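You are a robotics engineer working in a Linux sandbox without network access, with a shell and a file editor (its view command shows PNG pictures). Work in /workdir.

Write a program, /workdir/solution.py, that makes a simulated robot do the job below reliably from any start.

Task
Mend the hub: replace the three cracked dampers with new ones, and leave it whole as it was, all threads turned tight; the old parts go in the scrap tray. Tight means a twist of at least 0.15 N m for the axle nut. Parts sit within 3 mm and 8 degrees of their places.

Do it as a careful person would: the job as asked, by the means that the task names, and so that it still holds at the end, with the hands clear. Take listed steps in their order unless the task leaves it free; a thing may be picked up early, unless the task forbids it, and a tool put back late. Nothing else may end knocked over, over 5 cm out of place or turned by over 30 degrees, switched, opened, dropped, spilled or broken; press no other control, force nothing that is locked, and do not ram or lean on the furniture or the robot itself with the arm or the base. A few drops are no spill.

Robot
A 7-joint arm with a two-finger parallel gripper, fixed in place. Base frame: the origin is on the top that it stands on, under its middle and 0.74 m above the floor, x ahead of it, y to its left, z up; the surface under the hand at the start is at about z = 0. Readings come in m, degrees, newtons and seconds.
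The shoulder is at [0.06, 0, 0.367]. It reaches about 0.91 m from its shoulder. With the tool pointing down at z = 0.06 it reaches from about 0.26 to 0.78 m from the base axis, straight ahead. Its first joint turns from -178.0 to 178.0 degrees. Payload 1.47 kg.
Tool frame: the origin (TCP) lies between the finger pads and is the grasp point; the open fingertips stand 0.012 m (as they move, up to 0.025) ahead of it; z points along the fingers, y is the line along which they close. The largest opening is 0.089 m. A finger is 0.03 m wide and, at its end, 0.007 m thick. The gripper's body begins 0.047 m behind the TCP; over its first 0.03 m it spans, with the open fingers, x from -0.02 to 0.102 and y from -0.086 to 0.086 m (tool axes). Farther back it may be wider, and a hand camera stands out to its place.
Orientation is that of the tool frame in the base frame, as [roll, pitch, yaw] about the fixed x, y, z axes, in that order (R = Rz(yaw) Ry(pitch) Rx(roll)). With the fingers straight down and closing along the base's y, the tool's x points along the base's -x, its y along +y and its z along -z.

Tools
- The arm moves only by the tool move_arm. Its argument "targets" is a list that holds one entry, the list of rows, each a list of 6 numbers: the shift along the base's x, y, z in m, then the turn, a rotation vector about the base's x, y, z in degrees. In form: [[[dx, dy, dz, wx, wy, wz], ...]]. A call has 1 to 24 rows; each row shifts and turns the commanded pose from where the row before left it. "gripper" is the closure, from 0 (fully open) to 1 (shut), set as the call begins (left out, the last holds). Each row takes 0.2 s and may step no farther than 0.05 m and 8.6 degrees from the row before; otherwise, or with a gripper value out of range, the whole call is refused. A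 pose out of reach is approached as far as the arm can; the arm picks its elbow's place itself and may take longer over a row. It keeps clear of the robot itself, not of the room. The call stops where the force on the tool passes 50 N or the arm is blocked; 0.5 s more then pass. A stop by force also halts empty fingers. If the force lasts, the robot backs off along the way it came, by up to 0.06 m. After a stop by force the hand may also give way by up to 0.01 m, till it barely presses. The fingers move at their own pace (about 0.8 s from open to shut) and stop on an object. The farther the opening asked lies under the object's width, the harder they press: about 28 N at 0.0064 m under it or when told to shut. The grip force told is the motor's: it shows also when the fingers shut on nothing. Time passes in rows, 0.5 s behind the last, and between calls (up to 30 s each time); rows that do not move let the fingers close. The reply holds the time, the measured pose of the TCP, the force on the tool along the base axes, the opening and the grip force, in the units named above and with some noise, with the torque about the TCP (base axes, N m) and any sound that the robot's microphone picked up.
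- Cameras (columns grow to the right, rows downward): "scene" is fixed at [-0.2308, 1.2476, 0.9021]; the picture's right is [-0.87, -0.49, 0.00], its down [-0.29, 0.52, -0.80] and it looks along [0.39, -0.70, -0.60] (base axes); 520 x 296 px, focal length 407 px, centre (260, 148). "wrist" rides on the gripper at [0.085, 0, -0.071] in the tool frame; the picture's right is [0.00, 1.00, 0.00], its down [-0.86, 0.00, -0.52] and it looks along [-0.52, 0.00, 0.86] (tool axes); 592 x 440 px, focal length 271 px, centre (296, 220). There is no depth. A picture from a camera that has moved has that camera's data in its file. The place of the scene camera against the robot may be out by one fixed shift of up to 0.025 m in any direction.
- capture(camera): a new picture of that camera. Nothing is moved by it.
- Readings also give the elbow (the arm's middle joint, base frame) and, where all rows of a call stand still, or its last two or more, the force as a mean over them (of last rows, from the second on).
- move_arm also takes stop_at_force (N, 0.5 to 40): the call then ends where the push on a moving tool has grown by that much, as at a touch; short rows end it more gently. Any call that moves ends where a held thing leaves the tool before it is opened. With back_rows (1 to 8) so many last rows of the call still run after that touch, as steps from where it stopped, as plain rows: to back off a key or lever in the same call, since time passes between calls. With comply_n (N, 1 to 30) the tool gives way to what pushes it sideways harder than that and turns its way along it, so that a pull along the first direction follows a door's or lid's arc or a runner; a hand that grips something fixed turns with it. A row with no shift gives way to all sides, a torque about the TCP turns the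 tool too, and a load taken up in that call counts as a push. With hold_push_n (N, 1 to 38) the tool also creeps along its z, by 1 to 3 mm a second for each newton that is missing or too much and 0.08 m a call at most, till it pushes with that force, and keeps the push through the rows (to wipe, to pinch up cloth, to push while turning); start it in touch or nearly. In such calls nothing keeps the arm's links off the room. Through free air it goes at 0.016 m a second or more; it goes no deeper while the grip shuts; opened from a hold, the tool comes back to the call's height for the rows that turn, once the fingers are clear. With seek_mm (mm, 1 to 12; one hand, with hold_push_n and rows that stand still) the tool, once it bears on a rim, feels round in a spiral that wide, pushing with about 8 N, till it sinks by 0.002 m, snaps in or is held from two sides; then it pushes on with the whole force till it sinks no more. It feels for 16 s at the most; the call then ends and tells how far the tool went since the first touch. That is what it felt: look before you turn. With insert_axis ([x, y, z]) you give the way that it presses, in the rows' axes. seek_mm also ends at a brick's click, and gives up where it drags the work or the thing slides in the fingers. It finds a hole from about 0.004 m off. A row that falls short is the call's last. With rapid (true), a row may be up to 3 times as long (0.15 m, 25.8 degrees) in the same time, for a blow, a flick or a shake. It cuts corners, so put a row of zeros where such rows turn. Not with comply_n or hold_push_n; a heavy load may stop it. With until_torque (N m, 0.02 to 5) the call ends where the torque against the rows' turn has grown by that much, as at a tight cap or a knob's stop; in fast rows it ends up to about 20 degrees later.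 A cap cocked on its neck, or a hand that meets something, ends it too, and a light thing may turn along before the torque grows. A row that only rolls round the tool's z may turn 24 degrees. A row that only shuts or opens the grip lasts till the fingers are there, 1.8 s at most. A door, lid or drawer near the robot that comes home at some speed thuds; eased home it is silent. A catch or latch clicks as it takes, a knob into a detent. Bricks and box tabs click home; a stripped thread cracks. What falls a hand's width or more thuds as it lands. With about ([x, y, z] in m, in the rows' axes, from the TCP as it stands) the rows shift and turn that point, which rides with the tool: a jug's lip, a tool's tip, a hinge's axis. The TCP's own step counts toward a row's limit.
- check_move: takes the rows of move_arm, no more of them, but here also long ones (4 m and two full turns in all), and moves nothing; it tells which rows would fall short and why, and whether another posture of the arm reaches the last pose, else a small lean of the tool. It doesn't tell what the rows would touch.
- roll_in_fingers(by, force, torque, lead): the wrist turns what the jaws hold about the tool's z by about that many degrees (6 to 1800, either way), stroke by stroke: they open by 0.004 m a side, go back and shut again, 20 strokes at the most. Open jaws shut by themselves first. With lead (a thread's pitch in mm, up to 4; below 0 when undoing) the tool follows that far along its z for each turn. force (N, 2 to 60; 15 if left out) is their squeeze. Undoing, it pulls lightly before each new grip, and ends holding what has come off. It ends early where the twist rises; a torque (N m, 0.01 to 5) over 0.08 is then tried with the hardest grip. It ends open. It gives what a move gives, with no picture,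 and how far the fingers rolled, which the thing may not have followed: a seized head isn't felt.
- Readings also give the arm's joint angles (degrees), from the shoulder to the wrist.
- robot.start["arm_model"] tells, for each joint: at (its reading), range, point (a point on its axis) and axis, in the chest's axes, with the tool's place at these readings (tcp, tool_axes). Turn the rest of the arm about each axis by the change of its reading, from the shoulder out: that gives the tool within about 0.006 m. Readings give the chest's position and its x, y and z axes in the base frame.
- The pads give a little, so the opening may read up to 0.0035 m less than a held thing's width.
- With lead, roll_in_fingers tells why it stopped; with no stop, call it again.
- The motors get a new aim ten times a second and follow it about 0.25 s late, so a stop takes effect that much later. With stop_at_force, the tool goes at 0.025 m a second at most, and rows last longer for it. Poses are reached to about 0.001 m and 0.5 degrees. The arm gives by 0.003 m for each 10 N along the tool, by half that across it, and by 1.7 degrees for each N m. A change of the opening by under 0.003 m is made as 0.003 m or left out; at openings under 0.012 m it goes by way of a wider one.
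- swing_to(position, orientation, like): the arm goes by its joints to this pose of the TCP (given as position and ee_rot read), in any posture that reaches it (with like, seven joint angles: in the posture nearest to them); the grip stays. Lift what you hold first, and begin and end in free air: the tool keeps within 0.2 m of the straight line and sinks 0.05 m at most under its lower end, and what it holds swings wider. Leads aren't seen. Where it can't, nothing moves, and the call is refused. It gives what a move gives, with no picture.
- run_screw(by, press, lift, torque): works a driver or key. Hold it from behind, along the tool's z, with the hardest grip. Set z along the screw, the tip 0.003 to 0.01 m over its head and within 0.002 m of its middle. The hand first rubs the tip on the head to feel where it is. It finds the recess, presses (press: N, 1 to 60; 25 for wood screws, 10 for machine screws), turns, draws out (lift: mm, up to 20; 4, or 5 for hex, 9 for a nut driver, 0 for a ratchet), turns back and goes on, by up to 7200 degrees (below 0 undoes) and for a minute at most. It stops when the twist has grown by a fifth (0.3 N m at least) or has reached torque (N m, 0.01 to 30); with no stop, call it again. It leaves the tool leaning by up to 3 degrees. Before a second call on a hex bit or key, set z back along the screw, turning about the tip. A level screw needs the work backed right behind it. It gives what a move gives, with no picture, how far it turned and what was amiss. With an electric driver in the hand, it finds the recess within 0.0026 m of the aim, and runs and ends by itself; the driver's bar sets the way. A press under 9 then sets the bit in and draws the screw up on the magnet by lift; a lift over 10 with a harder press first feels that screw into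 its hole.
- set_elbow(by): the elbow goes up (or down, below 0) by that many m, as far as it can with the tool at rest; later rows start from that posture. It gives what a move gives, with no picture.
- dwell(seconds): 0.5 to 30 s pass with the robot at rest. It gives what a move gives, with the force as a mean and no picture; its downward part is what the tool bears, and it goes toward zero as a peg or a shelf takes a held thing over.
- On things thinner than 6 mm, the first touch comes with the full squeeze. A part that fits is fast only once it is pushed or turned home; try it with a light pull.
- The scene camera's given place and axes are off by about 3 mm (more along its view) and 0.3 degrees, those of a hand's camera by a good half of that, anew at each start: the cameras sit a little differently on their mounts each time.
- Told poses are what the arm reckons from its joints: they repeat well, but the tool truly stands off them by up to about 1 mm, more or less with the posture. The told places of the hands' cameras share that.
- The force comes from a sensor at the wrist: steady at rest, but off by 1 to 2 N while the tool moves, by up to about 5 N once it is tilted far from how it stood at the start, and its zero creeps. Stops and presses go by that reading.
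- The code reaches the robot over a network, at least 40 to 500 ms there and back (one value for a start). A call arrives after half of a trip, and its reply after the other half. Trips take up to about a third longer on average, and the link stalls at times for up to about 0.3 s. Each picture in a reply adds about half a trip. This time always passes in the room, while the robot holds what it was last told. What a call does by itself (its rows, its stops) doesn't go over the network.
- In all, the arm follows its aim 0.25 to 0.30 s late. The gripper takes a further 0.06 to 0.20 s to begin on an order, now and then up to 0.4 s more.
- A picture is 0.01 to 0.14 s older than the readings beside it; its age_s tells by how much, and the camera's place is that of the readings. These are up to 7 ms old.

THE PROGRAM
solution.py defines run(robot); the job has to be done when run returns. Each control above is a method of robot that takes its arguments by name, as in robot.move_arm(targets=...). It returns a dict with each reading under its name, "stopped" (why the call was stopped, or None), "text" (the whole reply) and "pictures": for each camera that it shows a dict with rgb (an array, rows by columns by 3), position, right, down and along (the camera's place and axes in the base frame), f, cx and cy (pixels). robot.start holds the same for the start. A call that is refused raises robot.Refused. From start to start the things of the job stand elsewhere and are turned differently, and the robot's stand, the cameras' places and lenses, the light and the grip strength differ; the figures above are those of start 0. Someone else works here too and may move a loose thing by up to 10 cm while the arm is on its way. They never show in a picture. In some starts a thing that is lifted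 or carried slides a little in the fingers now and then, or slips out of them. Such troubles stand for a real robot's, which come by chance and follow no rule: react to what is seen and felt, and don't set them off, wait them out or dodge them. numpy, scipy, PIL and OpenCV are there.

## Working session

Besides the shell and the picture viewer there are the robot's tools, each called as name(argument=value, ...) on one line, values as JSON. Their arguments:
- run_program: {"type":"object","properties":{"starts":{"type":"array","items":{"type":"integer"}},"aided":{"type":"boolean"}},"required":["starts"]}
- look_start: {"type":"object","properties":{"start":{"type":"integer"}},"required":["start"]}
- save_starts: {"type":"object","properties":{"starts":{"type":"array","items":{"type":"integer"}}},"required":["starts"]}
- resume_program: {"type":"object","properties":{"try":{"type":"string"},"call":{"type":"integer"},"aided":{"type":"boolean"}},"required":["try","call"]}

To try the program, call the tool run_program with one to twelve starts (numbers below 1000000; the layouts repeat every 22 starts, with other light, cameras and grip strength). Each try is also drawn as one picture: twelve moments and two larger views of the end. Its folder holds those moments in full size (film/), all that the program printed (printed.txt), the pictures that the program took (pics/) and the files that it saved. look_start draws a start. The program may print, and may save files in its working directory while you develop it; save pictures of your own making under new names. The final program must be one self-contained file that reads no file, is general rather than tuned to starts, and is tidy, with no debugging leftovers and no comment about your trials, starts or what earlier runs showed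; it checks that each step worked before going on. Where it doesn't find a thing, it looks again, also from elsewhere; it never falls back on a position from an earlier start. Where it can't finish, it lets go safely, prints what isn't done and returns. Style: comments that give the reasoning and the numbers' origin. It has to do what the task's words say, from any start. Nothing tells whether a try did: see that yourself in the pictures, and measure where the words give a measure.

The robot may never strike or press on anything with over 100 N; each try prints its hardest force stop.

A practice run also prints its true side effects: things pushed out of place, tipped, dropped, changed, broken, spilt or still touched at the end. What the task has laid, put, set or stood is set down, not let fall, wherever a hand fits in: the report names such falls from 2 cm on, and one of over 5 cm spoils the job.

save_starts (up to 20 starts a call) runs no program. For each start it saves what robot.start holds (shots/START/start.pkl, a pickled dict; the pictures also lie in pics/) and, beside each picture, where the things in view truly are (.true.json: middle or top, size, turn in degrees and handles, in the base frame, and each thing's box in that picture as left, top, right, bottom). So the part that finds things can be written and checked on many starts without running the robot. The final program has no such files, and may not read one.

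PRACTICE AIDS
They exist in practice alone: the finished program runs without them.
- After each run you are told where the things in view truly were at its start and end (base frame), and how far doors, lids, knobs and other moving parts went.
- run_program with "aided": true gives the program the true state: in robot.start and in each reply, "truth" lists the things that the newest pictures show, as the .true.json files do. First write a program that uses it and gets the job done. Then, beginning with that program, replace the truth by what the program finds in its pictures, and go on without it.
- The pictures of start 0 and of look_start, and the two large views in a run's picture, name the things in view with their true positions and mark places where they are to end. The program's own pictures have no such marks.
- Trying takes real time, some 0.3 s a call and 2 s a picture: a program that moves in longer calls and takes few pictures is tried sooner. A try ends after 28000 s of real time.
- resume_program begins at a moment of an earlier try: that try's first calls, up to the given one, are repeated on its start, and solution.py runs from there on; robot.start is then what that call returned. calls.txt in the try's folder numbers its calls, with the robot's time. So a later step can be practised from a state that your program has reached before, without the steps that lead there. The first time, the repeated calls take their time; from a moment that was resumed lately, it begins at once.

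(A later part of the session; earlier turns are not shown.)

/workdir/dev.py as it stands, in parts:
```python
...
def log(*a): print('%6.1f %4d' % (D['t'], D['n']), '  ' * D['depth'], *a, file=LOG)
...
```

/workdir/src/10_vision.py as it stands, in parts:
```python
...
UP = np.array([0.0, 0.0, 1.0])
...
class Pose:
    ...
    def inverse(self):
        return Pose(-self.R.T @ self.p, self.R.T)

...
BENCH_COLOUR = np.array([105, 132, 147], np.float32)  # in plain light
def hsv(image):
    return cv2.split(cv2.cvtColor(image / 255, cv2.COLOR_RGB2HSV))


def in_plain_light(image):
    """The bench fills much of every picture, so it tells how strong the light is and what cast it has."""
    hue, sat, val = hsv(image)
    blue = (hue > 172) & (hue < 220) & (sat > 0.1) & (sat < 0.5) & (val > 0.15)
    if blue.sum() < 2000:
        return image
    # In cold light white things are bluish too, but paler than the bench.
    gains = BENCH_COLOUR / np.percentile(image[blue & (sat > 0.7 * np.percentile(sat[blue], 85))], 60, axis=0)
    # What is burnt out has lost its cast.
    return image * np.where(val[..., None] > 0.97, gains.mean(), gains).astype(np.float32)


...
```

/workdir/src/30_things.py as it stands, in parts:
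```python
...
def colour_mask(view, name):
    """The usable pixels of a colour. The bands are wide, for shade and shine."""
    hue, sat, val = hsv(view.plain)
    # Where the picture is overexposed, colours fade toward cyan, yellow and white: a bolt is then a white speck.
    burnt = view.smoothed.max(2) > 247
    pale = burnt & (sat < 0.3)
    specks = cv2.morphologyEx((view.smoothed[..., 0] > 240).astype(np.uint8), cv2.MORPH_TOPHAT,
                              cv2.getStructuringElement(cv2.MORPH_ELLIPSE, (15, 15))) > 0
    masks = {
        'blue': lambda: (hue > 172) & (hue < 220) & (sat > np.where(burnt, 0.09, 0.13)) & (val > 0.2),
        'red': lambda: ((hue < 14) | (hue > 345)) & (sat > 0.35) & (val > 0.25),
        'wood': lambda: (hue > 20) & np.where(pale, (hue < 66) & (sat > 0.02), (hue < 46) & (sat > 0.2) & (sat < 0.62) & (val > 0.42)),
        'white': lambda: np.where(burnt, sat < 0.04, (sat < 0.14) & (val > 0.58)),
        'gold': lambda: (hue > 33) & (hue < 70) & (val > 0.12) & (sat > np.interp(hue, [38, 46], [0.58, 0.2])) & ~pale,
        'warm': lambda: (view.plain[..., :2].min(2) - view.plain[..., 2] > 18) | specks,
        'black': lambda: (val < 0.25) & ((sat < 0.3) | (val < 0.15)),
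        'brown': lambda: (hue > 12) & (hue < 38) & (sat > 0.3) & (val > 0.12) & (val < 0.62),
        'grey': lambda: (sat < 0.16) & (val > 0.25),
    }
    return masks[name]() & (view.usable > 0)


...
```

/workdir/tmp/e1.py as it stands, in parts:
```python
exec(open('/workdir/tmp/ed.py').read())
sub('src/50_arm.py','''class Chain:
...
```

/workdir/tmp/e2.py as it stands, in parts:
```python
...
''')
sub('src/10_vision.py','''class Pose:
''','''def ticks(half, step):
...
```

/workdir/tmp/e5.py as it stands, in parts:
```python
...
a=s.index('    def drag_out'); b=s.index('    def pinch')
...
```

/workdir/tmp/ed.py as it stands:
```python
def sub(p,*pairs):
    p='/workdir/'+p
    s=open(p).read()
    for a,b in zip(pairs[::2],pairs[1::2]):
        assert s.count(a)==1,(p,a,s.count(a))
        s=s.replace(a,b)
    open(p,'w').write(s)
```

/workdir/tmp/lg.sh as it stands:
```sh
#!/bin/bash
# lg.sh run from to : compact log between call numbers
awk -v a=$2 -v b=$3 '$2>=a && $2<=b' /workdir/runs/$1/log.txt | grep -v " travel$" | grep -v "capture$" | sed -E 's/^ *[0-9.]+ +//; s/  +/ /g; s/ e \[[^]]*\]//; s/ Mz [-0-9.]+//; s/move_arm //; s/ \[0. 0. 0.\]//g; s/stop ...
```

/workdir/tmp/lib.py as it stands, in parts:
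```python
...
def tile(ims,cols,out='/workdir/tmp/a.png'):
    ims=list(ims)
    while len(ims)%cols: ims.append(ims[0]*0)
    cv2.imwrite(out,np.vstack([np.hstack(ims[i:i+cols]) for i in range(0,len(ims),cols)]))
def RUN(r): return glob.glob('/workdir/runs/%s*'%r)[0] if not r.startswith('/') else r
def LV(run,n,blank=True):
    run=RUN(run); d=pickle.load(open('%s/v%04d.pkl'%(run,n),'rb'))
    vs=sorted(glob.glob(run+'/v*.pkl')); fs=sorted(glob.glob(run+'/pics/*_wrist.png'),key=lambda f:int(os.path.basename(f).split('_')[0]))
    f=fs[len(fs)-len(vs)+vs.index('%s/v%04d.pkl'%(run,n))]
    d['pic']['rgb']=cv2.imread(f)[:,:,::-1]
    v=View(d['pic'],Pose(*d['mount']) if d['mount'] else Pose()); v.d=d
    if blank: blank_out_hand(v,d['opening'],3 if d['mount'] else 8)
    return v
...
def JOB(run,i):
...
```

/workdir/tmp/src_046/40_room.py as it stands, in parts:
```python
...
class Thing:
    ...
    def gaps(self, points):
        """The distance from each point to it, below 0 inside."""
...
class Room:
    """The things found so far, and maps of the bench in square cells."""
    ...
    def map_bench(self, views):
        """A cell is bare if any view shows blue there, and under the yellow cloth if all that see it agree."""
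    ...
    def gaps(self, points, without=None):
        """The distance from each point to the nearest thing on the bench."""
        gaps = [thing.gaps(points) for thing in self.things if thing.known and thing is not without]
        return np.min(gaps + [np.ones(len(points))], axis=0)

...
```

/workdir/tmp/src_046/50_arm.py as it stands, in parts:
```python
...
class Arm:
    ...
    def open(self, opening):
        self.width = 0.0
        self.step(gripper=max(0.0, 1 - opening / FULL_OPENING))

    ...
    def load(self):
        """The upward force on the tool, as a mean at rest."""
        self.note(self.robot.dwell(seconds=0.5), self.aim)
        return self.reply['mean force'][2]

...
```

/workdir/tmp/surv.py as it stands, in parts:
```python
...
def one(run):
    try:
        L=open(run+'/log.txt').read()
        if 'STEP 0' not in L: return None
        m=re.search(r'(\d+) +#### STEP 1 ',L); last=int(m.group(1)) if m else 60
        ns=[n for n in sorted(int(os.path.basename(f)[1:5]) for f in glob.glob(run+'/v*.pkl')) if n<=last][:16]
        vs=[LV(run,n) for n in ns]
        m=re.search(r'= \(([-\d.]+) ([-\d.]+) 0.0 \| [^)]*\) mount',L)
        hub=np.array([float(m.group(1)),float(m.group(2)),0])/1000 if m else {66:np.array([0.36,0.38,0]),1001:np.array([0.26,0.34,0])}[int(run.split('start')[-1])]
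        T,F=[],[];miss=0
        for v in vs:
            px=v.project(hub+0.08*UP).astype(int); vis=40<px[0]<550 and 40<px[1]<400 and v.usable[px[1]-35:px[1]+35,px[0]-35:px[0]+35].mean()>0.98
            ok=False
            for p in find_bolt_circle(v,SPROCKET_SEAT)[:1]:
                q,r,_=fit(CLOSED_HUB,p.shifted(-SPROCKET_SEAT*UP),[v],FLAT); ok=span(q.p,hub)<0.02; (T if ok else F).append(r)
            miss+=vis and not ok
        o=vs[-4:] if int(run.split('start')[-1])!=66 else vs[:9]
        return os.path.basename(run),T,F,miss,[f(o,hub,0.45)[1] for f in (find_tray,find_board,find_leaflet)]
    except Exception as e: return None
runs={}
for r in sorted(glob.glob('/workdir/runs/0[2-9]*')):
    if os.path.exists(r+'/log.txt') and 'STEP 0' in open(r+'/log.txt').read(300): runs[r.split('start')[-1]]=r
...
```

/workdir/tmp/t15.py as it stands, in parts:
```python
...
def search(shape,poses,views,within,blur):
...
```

View /workdir/tmp/a.png

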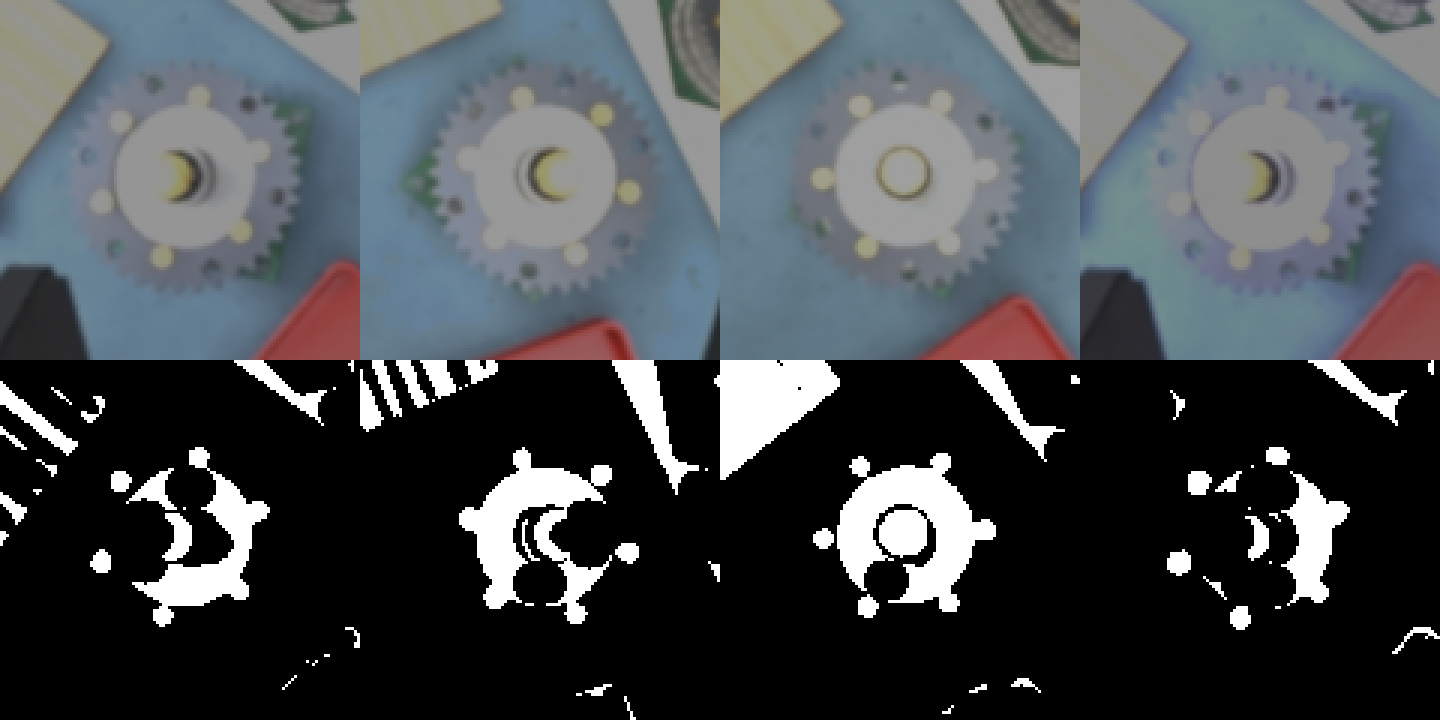

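```bash
cd /workdir; sed -i 's/cv2.MORPH_ELLIPSE, (15, 15)/cv2.MORPH_ELLIPSE, (11, 11)/' src/30_things.py; python3 tmp/surv.py /workdir/src; python3 -c "
import pickle
for r in pickle.load(open('/workdir/tmp/surv_src.pk','rb')):
    if r[0].endswith(('t66','t1001','t1024')): print(r)"; tmp/lg.sh 046_start1024 262 300 190
```

```text
54 true 170 [0.39 0.42 0.44 0.54 0.55 0.56 0.59 0.6  0.6  0.61 0.61 0.61] false 10 [0.13 0.16 0.17 0.24 0.24 0.26] miss []
tray [('start1001', 1.17), ('start11', 1.25), ('start55', 1.25), ('start33', 1.29), ('start13', 1.45), ('start53', 1.5)] 1.7
board [('start1081', 1.38), ('start66', 1.53), ('start63', 1.61), ('start5', 1.62), ('start61', 1.63), ('start3', 1.64)] 1.71
leaflet [('start53', 1.23), ('start9', 1.25), ('start55', 1.45), ('start1039', 1.54), ('start8', 1.65), ('start59', 1.66)] 1.78
('046_start66', [0.41700211574796414, 0.3908132285827645, 0.4439202249480327], [0.06002479878373372, 0.11632201424791537, 0.006196006126193781], np.int64(0), [np.float32(1.5605962), np.float32(1.5297258), np.float32(1.7509439)])
('046_start1001', [0.6103309725530244, 0.6679431743839249, 0.6199725773912215, 0.6331707343231505, 0.6533781439449471, 0.6070727035493727], [], np.int64(0), [np.float32(1.1651435), np.float32(1.7704835), np.float32(1.7650256)])
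('046_start1024', [0.7234911999972747, 0.7072175344657521, 0.7069473230100288, 0.7509002573337175, 0.7303738469185017], [0.15864097448135928, 0.24162392834176394], np.int64(0), [np.float32(1.7543083), np.float32(1.736873), np.float32(1.8327628)])
262 measure_grip
262 best_fit (277.6 392.4 75.0 | y108.1 t1.0) rating 0.83
262 = (-7.68 0.03 38.51 | [ 0.1 -1.2 0.2]) rate 0.83 TRUTH d=[-0.4 -0.5 -0.2] yaw 109.0 tilt 1
262 can_seat
262 = True
263 . saf=8.0 d=3x [ 0. -0.2 -10.1] [0.3 0. 0.1] -> [275.6 399.1 103.5] F[-0.5, 0.9, -0.4] w 0.0521 ff 27.6 
264 . saf=4.0 d=13x [ 0. 0. -25.] -> [275.9 399.3 85.1] F[-0.6, 1.1, 0.1] w 0.0521 ff 27.7 stopped in row 12: TOUCH as was asked
264 held_bottom
264 = 46.4
264 held_bottom
264 = 46.4
264 held_bottom
264 = 46.4
264 = above goal 0.4
264 let_go
265 . gripper=0.23 d=1x -> [275.9 399.2 85. ] F[-0.93, 0.92, 0.1] w 0.0676 ff 0.1 
266 . d=5x [ 0.3 -1.2 60. ] -> [275.8 397.7 144.7] F[-0.9, 1.1, -0.3] w 0.0676 ff 0.2 
266 = 
267 is_fitted new damper
267 best_fit (277.8 392.5 45.4 | y108.4 t0.0) rating 0.80
267 = True (277.8 392.8 46.0 | y108.2 t0.0) TRUTH d=[-0.2 -0.2 -0.2] yaw 109.0 tilt 0
267 #### STEP 14 fit a new damper
267 fit_part new damper
267 locate_part new damper
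267 take_for_seating new damper
267 pinch new damper
267 choose_grasp new damper 0
267 = (7.5 0.0 38.0 | y-0.0 t180.0) w 0.053 open 0.069
268 . swing_to dq=0 q=[58, 54, 1, 73, -1, 53, 2] -> [408.7 563. 106.7] F[-0.6, 1.0, -0.4] w 0.0676 ff 0.1 
269 . gripper=0.22 d=1x -> [408.7 562.9 107.1] F[-0.5, 0.88, -0.35] w 0.0676 ff 0.0 
269 confirm new damper
270 best_fit (404.9 556.9 9.0 | y56.9 t0.0) rating 0.79
270 = (404.9 556.9 9.0 | y56.9 t0.0) TRUTH d=[-0.1 -0.1 -0.1] yaw 57.0 tilt 0
271 . saf=4.0 d=6x [ -0.2 0.2 -25. ] -> [408.9 562.8 81.7] F[-0.6, 1.2, 0.0] w 0.0676 ff 0.2 
272 . saf=4.0 d=9x [ 0. 0. -35.] -> [408.9 563.1 46.6] F[-0.8, 1.2, -0.1] w 0.0676 ff 0.1 
273 . gripper=1.0 d=1x -> [408.9 563.4 47.5] F[-1.1, 0.81, 1.12] w 0.0521 ff 27.2 
273 lift new damper 0.044
274 . d=3x [ 0. 0. 35.] -> [408.3 563.2 81.8] F[-0.9, 1.1, -0.2] w 0.0521 ff 27.3 
275 measure_grip
275 best_fit (404.6 556.4 43.5 | y57.4 t1.9) rating 0.90
275 = (-7.59 -0.09 38.62 | [ 0.3 -0.8 -0.4]) rate 0.89 TRUTH d=[-0.2 -0.3 -0.6] yaw 57.0 tilt 0
275 can_seat
275 = True
275 seat 0.06 0.048
276 . d=1x [ 0. 0. 23.] -> [409. 563.5 105.3] F[-0.6, 1.3, 0.1] w 0.0521 ff 27.4 
277 . swing_to dq=1 q=[38, 14, 20, 129, -7, 39, -164] -> [302.4 393.1 168.4] F[-0.8, 1.3, -0.7] w 0.0521 ff 27.6 
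278 . d=4x [-41.9 -68.1 -55. ] -> [259.5 323.8 113.4] F[-0.7, 0.9, 0.1] w 0.0376 ff 2.1 stopped in row 4: the held thing left the tool
278 MISHAP the part slipped
278 recover
279 . gripper=1.0 d=1x -> [259.7 324. 113.5] F[-0.83, 1.09, -0.07] w 0.0 ff 19.1 
280 . gripper=0.82 d=1x -> [259.7 324. 113.5] F[-0.84, 1.12, -0.1] w 0.016 ff 0.0 
281 . d=2x [ 0.3 0.2 30. ] -> [259.5 324.1 143.4] F[-0.9, 1.0, -0.7] w 0.016 ff 0.0 
281 fit_part new damper
281 locate_part new damper
282 . d=2x [15.7 25.5 36.6] -> [275.4 349.6 179.7] F[-0.8, 0.9, 0.0] w 0.016 ff 0.1 
283 . swing_to dq=17 q=[43, 3, 17, 139, -1, 38, 63] -> [267.2 358.8 187.8] F[-1.0, 0.8, -0.2] w 0.016 ff 0.1 
285 . swing_to dq=4 q=[51, 3, 4, 139, 0, 38, -62] -> [299.8 338.2 188.5] F[-1.3, 1.2, 0.1] w 0.016 ff 0.1 
286 is_fitted new damper
286 best_fit (262.4 332.1 42.4 | y-134.2 t0.0) rating 0.08
286 = False (264.5 329.2 74.8 | y-132.0 t0.2) TRUTH d=[ -9.5 -38.7 6.6] yaw -52.0 tilt 23
286 find new damper
287 . swing_to dq=2 q=[56, -10, 2, 132, 0, 58, 0] -> [277. 349. 300.9] F[-1.0, 1.0, 0.0] w 0.016 ff 0.1 
288 examine [0.274 0.363 0.071] 0.0
289 . swing_to dq=7 q=[54, 2, 7, 140, -1, 38, 63] -> [255.1 363.4 188.8] F[-0.8, 1.2, 0.1] w 0.016 ff 0.0 
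291 . swing_to dq=10 q=[47, 2, 10, 140, -1, 38, -62] -> [283.5 346.4 188.6] F[-1.0, 1.1, -0.2] w 0.016 ff 0.1 
292 best_fit (274.7 372.4 69.0 | y-52.4 t23.7) rating 0.72
292 = rating 0.65 (274.7 372.4 69.0 | y-52.4 t23.7) TRUTH d=[-0.4 -0.3 -0.2] yaw -52.0 tilt 23
292 = (274.7 372.4 69.0 | y-52.4 t23.7) TRUTH d=[-0.4 -0.3 -0.2] yaw -52.0 tilt 23
292 take_for_seating new damper
292 pinch new damper
292 choose_grasp new damper 0
292 = (-5.8 4.9 24.2 | y177.0 t161.9) w 0.053 open 0.069
293 . swing_to dq=6 q=[45, 3, 11, 141, 16, 33, -80] -> [278.3 360.6 183.2] F[-0.7, 0.8, 0.1] w 0.016 ff 0.0 
294 . d=1x [ 0. 0. -30.] -> [278.8 361.3 153.4] F[-0.8, 1.0, 0.2] w 0.016 ff 0.1 
295 . gripper=0.22 d=1x -> [278.6 361. 153.2] F[-0.77, 0.72, -0.01] w 0.0684 ff 0.1 
295 confirm new damper
296 best_fit (274.5 372.4 69.0 | y-51.9 t23.7) rating 0.63
296 = (274.5 372.4 69.0 | y-51.9 t23.7) TRUTH d=[-0.6 -0.2 -0.2] yaw -52.0 tilt 23
297 . saf=4.0 d=6x [ -2.6 3.7 -24.6] [0. 0. 0.5] -> [275.6 364.8 128.5] F[-0.7, 1.1, 0.1] w 0.0684 ff 0.0 
298 . saf=4.0 d=9x [ -3.3 5.1 -34.5] -> [272.6 370.1 93.9] F[-0.9, 1.2, 0.1] w 0.0684 ff 0.1 
299 . gripper=1.0 d=1x -> [272.6 370.1 94.5] F[-0.93, 0.98, 0.53] w 0.0553 ff 27.2 
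299 lift new damper 0.095
300 . d=3x [ 0. 0. 35.] -> [272.6 369.6 128.9] F[-0.8, 1.1, -0.4] w 0.0553 ff 27.2 
```

```bash
cd /workdir; tmp/lg.sh 046_start1039 166 178 260; echo ....;  tmp/lg.sh 046_start1039 515 524 260; echo; echo 1082;  tmp/lg.sh 046_start1082 448 466 230
```

```text
166 . swing_to dq=1 q=[66, 26, -1, 102, 1, 52, 61] -> [306.7 515.7 210.2] F[0.3, 0.1, 0.1] w 0.0381 ff 0.1 
168 . swing_to dq=2 q=[58, 26, 3, 101, -2, 52, -61] -> [336.5 500.6 210.8] F[0.2, 0.4, 0.2] w 0.0381 ff 0.0 
169 best_fit (355.3 499.5 127.3 | y48.6 t78.2) rating 0.47
169 = rating 0.00 None None
169 examine [0.374 0.535 0.093] 0.0
170 . swing_to dq=0 q=[62, 34, -1, 90, 0, 57, 61] -> [354.3 535.1 210.3] F[-0.1, 0.2, 0.6] w 0.0381 ff 0.1 
172 . swing_to dq=0 q=[58, 34, 0, 90, 0, 57, -62] -> [383.3 518.7 210.6] F[0.2, 0.4, 0.2] w 0.0381 ff 0.1 
173 best_fit (361.1 507.4 115.5 | y32.7 t68.9) rating 0.33
173 = rating 0.00 None None
173 examine [0.732 0.311 0.008] 0.0
174 . d=3x [ 0. 0. 119.6] -> [383.1 517.8 329. ] F[0.2, 0.3, 0.2] w 0.0381 ff 0.1 
175 . swing_to dq=25 q=[34, 29, 1, 82, -3, 56, 30] -> [610.4 374.7 326.9] F[-1.1, 0.5, -0.2] w 0.0381 ff 0.0 stopped: the force on the tool passed its limit at 57 N (the readings are from after the stop)
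175 MISHAP the arm was held up on its way
175 recover
175 put_aside spacer
175 locate_part spacer
175 find spacer
176 . swing_to dq=0 q=[43, 14, 1, 114, 0, 52, 0] -> [432.5 356.9 240.4] F[0.2, 0.9, 0.3] w 0.0381 ff 0.1 
177 examine [0.342 0.553 0.087] 0.0
178 . swing_to dq=0 q=[64, 34, 1, 90, 0, 55, 62] -> [323.1 552. 204. ] F[0.3, 0.1, 0.4] w 0.0381 ff 0.0 
....
515 = rating 0.21 (358.9 420.8 13.3 | y-6.3 t76.4) TRUTH d=[-54.6 87.4 7.1] yaw -91.0 tilt 0
515 examine [0.358 0.409 0.078] 0.0
516 . swing_to dq=0 q=[57, 15, -1, 121, 0, 44, 62] -> [339. 411.1 196.6] F[0.2, -0.2, 0.3] w 0.0161 ff 0.1 
518 . swing_to dq=1 q=[50, 15, 2, 121, 0, 44, -62] -> [365.4 392.1 196.4] F[0.0, -0.1, 0.0] w 0.0161 ff 0.1 
519 = rating 0.22 (374.4 432.0 18.2 | y-11.3 t45.6) TRUTH d=[-45.7 88.5 15.8] yaw -91.0 tilt 0
519 examine [0.743 0.293 0.008] 0.0
520 . d=4x [ 0. 0. 133.8] -> [365.1 390.9 329.9] F[0.4, 0.1, -0.2] w 0.0161 ff 0.0 
521 . swing_to dq=20 q=[29, 24, 4, 90, -5, 52, 35] -> [611.7 339.5 328.1] F[-1.3, 1.9, -1.7] w 0.0161 ff 0.1 stopped: the force on the tool passed its limit at 59 N (the readings are from after the stop)
521 MISHAP the arm was held up on its way
521 recover
521 fit_part spacer
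521 locate_part spacer
521 find spacer
522 . swing_to dq=0 q=[42, 23, 0, 96, 0, 61, 0] -> [486. 388.1 270.3] F[0.4, -0.2, -0.2] w 0.0161 ff 0.1 
523 . d=1x [ 0. 0. -29.5] -> [485.9 387.6 240.8] F[-0.7, 0.1, 0.0] w 0.0161 ff 0.0 

1082
448 . d=3x [ 0. 0. 35.] -> [432.7 178. 65. ] F[0.0, 0.7, 0.2] w 0.0244 ff 27.8 
449 measure_grip
449 best_fit (453.1 186.4 46.6 | y-68.8 t104.3) rating 0.71
449 = (-14.07 -0.02 24.01 | [ 0.6 -84.9 0.3]) rate 0.69 TRUTH d=[-1.4 0.8 0.4] yaw -45.0 tilt 105
449 can_seat
449 = False
449 set_down
450 . d=2x [ 0. 0. 45.3] -> [432.9 179. 110.8] F[0.0, 0.7, -0.1] w 0.0244 ff 28.2 
450 REFUSED swing_to it found no way there; nothing [0.49 0.23 0.11] [180. -60. 28.] [ 28. 49. -0. 147. 0. -76. 0.]
451 . swing_to dq=0 q=[32, 30, -10, 150, -23, -41, -69] -> [466.7 244.5 110.1] F[0.1, 1.1, 0.4] w 0.0244 ff 28.0 
452 . swing_to dq=0 q=[27, 49, 1, 147, 0, -76, 0] -> [490.7 227.6 110.2] F[0.4, 1.6, 0.7] w 0.0244 ff 28.5 
453 . d=1x [ 0. 0. -20.5] -> [490.8 226.9 89.4] F[0.8, 1.7, 0.7] w 0.0244 ff 27.8 
454 measure_grip
454 best_fit (503.4 233.7 64.6 | y117.9 t24.0) rating 0.77
454 = (-14.26 -0.05 24.25 | [ 0.7 -84.7 0.4]) rate 0.74 TRUTH d=[-0.4 1.8 0.3] yaw 60.0 tilt 25
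455 . saf=4.0 d=10x [ 0. 0. -48.] -> [490.4 227.5 42.4] F[0.7, 1.7, 0.8] w 0.0244 ff 28.2 
456 . saf=4.0 d=13x [ 0. 0. -24.] -> [490.8 227.6 29.4] F[0.6, 1.8, 0.9] w 0.0244 ff 28.4 stopped in row 9: TOUCH as was asked
456 held_bottom
456 = -0.3
456 let_go
457 . gripper=0.55 d=1x -> [490.9 227.6 29.5] F[0.67, 1.75, 1.11] w 0.0404 ff 0.0 
458 . d=5x [-45.9 -24.3 30. ] -> [444.4 203.1 59.7] F[0.8, 1.6, 0.5] w 0.0404 ff 0.0 
458 = 
458 confirm axle nut
459 best_fit (506.5 235.9 0.0 | y118.1 t0.0) rating 0.73
459 = (506.5 235.9 0.0 | y118.1 t0.0) TRUTH d=[-0.5 1.9 -0.5] yaw 58.0 tilt 0
459 pinch axle nut
459 choose_grasp axle nut 0
459 = (-0.0 0.0 29.5 | y-60.0 t180.0) w 0.019 open 0.035
459 MISHAP a place is out of reach
459 recover
460 . d=3x [-23. -12.1 15. ] -> [421.9 191.2 74.9] F[0.8, 1.4, 0.8] w 0.0404 ff 0.0 
460 screw_on
460 locate_part axle nut
460 take_for_seating axle nut
460 pinch axle nut
460 choose_grasp axle nut 0
460 = (-0.0 0.0 29.5 | y-60.0 t180.0) w 0.019 open 0.035
461 . d=8x [-70.7 -37.4 285.6] -> [350.3 153.5 360.1] F[0.3, 1.4, 0.9] w 0.0404 ff 0.0 
462 . swing_to dq=63 q=[70, 48, -63, 144, -43, -23, 21] -> [528.6 49.4 94.3] F[-4.1, 5.1, 5.6] w 0.0436 ff 2.5 stopped: the force on the tool passed its limit at 50 N (the readings are from after the stop)
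462 MISHAP the arm was held up on its way
462 recover
463 . gripper=0.33 d=1x -> [529.1 49. 96.1] F[-0.22, 0.45, 3.57] w 0.0612 ff 0.1 
464 . d=2x [-15.6 7. 24.6] -> [514.1 53.7 117.5] F[0.1, 1.5, 0.8] w 0.0595 ff 0.4 
464 screw_on
464 locate_part axle nut
464 take_for_seating axle nut
464 pinch axle nut
464 choose_grasp axle nut 0
464 = (-0.0 0.0 29.5 | y-0.0 t180.0) w 0.019 open 0.035
465 . d=2x [ 0. 0. 71.1] -> [513.8 53.4 188.8] F[0.0, 1.5, 0.0] w 0.0595 ff 0.0 
466 . swing_to dq=0 q=[28, 17, 0, 119, 0, 44, -90] -> [506.5 236.1 190.2] F[-0.1, 0.8, -0.4] w 0.0595 ff 0.1 
```

```bash
cd /workdir; cat > tmp/t1.py <<'E'
exec(open('/workdir/tmp/lib.py').read())
for run in ('046_start1039','046_start1082'):
    job=JOB(run,5); print(run,'hub',job.hub.pose.p.round(3),'leaflet',job.room.leaflet.pose.p.round(3),round(job.room.leaflet.pose.yaw),'tray',job.tray.pose.p.round(3))
    m=(job.room.to_edge>0); c=job.room.cells[m]; L=job.room.leaflet.pose.inverse()@c; print('bench in leaflet frame x',L[:,0].min().round(2),L[:,0].max().round(2),'y',L[:,1].min().round(2),L[:,1].max().round(2),'base x',c[:,0].min().round(2),c[:,0].max().round(2),'y',c[:,1].min().round(2),c[:,1].max().round(2))
ims=[]
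for run in ('046_start1039','046_start1082','046_start1024','046_start1020'):
    job=JOB(run,5); r=job.room; im=np.dstack([r.bare*255,(r.to_edge>0)*128,(r.gaps(r.cells.reshape(-1,3)+0.004*UP)<0).reshape(r.bare.shape)*255]).astype('u1')
    ims.append(im[::-1].copy())
fs=[cv2.resize(LV('046_start1039',n).rgb[:,:,::-1],(390,390*440//592)) for n in sorted(int(os.path.basename(f)[1:5]) for f in glob.glob(RUN('046_start1039')+'/v*.pkl'))[:4]]
cv2.imwrite('tmp/a.png',np.vstack([np.hstack(ims),np.hstack(fs)]))
E
python3 tmp/t1.py; ls runs/046_start1082/film; grep -n "^ *46[0-3]\|^46[0-3]" runs/046_start1082/calls.txt | cut -c1-250
```

```text
046_start1039 hub [0.363 0.488 0.   ] leaflet [0.481 0.489 0.   ] -90 tray [0.276 0.259 0.   ]
bench in leaflet frame x -0.51 0.89 y -1.13 0.52 base x -0.65 1.0 y -0.4 1.0
046_start1082 hub [0.56  0.104 0.   ] leaflet [0.709 0.034 0.   ] -136 tray [ 0.379 -0.012  0.   ]
bench in leaflet frame x -0.57 0.65 y -0.6 0.31 base x 0.07 1.0 y -0.58 0.85
00_0s.png
01_25s.png
02_101s.png
03_131s.png
04_166s.png
05_232s.png
06_323s.png
07_448s.png
08_556s.png
09_688s.png
10_944s.png
11_1017s.png
460:460 853.8 s move_arm
461:461 857.3 s move_arm
462:462 859.7 s swing_to
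463:463 862.1 s move_arm
```

View /workdir/tmp/a.png

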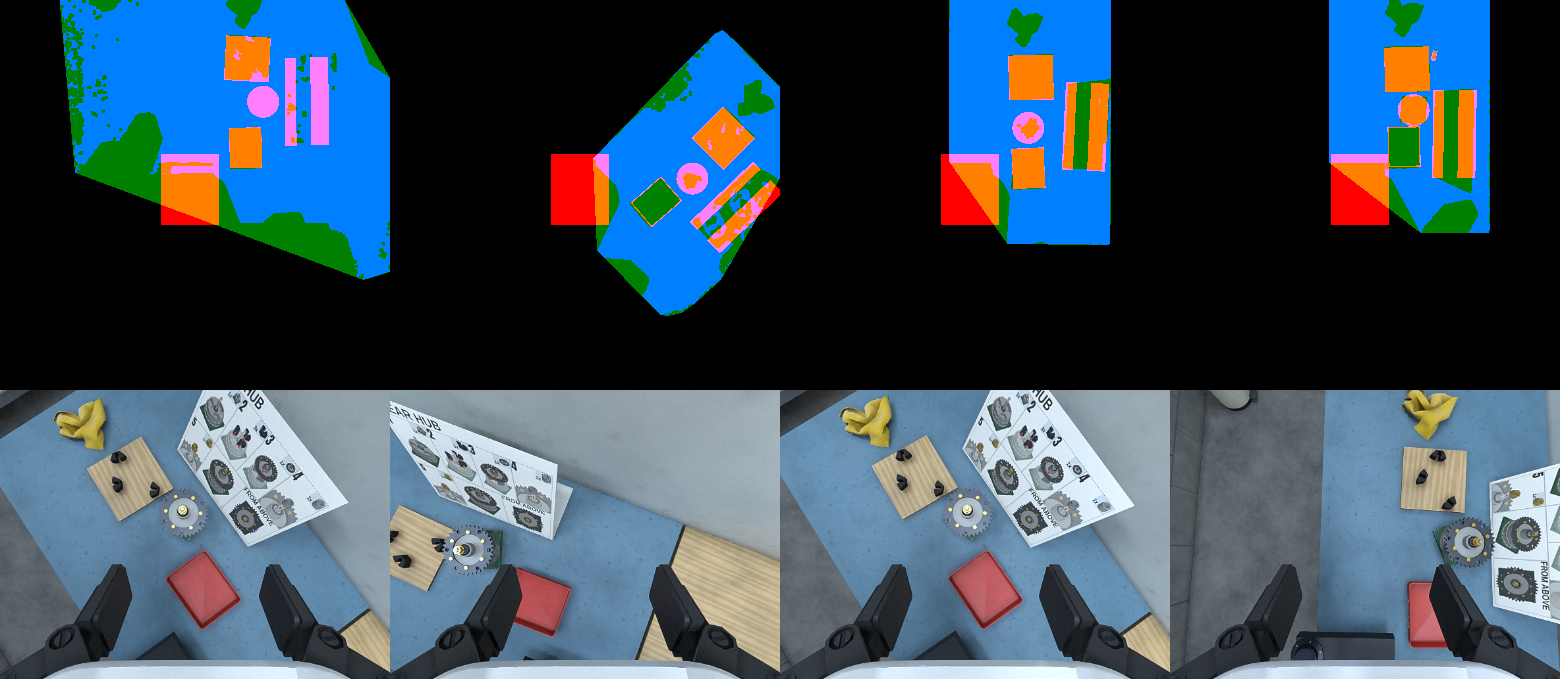

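```bash
cd /workdir; sed -i "s/sat > np.where(burnt, 0.09, 0.13)/sat > np.where(burnt, 0.09, 0.17)/" src/30_things.py; cat > tmp/maps.py <<'E'
exec(open('/workdir/tmp/lib.py').read())
import re
runs={}
for r in sorted(glob.glob('/workdir/runs/0[2-9]*')):
    if os.path.exists(r+'/log.txt') and 'STEP 0' in open(r+'/log.txt').read(300): runs[r.split('start')[-1]]=r
ims=[]
for s,run in runs.items():
    L=open(run+'/log.txt').read(); m=re.search(r'(\d+) +#### STEP 1 ',L); last=int(m.group(1)) if m else 30
    vs=[LV(run,n) for n in sorted(int(os.path.basename(f)[1:5]) for f in glob.glob(run+'/v*.pkl')) if n<=last]
    r=Room(); r.map_bench(vs)
    im=np.dstack([r.bare*255,(r.to_edge>0)*128,(r.to_cloth==0)*255]).astype('u1')[::-1]
    im=cv2.resize(im,(170,170),interpolation=cv2.INTER_AREA); cv2.putText(im,s,(2,14),0,0.5,(255,255,255)); ims.append(im)
tile(ims,10)
E
python3 tmp/maps.py
```

```text
(no output)
```

View /workdir/tmp/a.png

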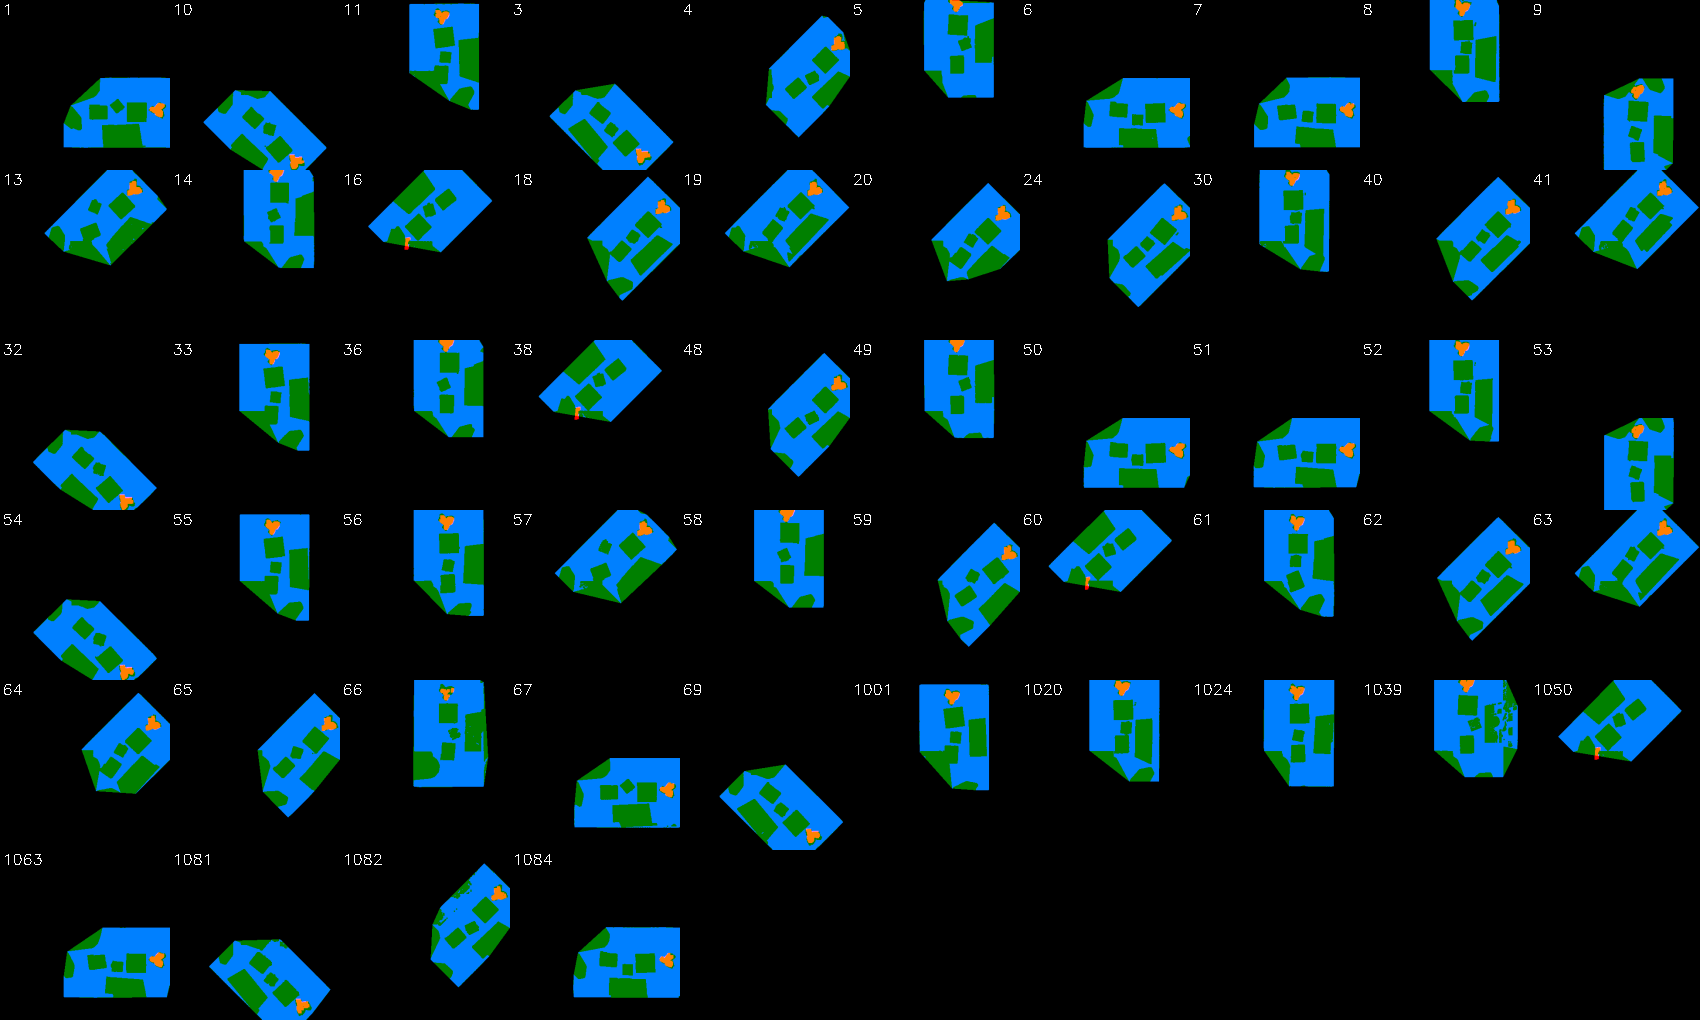

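```bash
cd /workdir; cat > tmp/t1.py <<'E'
exec(open('/workdir/tmp/lib.py').read())
ims=[]
for run in ('046_start1039','046_start1082'):
  for n in sorted(int(os.path.basename(f)[1:5]) for f in glob.glob(RUN(run)+'/v*.pkl'))[:4]:
    v=LV(run,n); hue,sat,val=hsv(v.smoothed); blue=(hue>172)&(hue<220)&(sat>0.1)&(sat<0.5)&(val>0.15)
    print(run,n,np.histogram(sat[blue],np.arange(0.1,0.51,0.04))[0]//1000,np.percentile(sat[blue],85).round(2),(v.plain[200,300]/v.smoothed[200,300]).round(2))
    im=np.clip(v.plain,0,255).astype('u1')[:,:,::-1].copy(); im[colour_mask(v,'blue')]//=np.array([1,3,3],'u1'); ims.append(cv2.resize(im,None,fx=.7,fy=.7))
tile(ims,4)
E
python3 tmp/t1.py
```

```text
046_start1039 3 [47 47 18  6  2  1  2 44 49  0] 0.43 [1.1  0.98 0.89]
046_start1039 5 [59 59 13  2  1  0  1 43 22  0] 0.42 [1.07 0.96 0.88]
046_start1039 7 [47 45 18  6  2  1  2 48 45  0] 0.42 [1.04 0.93 0.85]
046_start1039 9 [82 27 19  7  1  1  2 44 39  0] 0.42 [1.07 0.95 0.86]
046_start1082 3 [26 11  3  2  1  2 18 55  0  0] 0.4 [1.36 1.26 1.17]
046_start1082 5 [15  4  2  1  0  1 16 51  0  0] 0.4 [1.36 1.26 1.17]
046_start1082 7 [27  9  4  2  1  2 20 58  0  0] 0.4 [1.33 1.24 1.15]
046_start1082 9 [19 14  3  2  1  2 15 49  0  0] 0.41 [1.21 1.11 1.03]
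```

View /workdir/tmp/a.png

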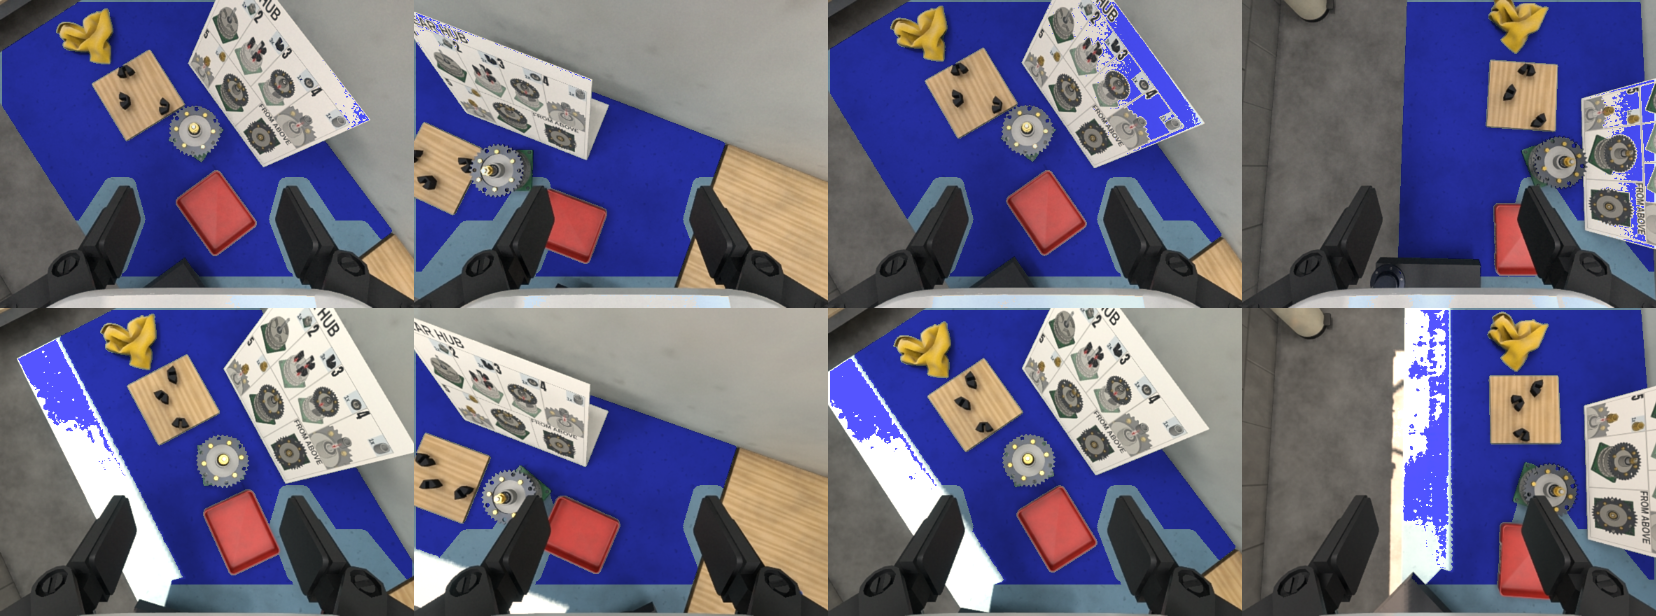

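```bash
cd /workdir; cat > tmp/e.py <<'E'
exec(open('/workdir/tmp/ed.py').read())
sub('src/10_vision.py','''    gains = BENCH_COLOUR / np.percentile(image[blue & (sat > 0.7 * np.percentile(sat[blue], 85))], 60, axis=0)
    # What is burnt out has lost its cast.
    return image * np.where(val[..., None] > 0.97, gains.mean(), gains).astype(np.float32)
''','''    bench = np.percentile(image[blue & (sat > 0.7 * np.percentile(sat[blue], 85))], 60, axis=0)
    plain = (image * BENCH_COLOUR / bench).astype(np.float32)
    # A channel that is burnt out is taken to be as bright as any, so that white stays white.
    return np.where(image > 250, plain.max(2, keepdims=True), plain)
''')
E
python3 tmp/e.py; python3 tmp/maps.py; python3 tmp/surv.py /workdir/src
```

```text
54 true 170 [0.39 0.42 0.44 0.54 0.55 0.56 0.59 0.6  0.6  0.61 0.61 0.61] false 9 [0.13 0.16 0.17 0.22 0.24 0.26] miss []
tray [('start1001', 1.14), ('start11', 1.23), ('start55', 1.23), ('start33', 1.28), ('start13', 1.44), ('start53', 1.48)] 1.67
board [('start1081', 1.32), ('start66', 1.44), ('start63', 1.56), ('start5', 1.58), ('start61', 1.59), ('start40', 1.6)] 1.67
leaflet [('start53', 1.22), ('start9', 1.24), ('start13', 1.64), ('start59', 1.66), ('start49', 1.66), ('start5', 1.67)] 1.77
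```

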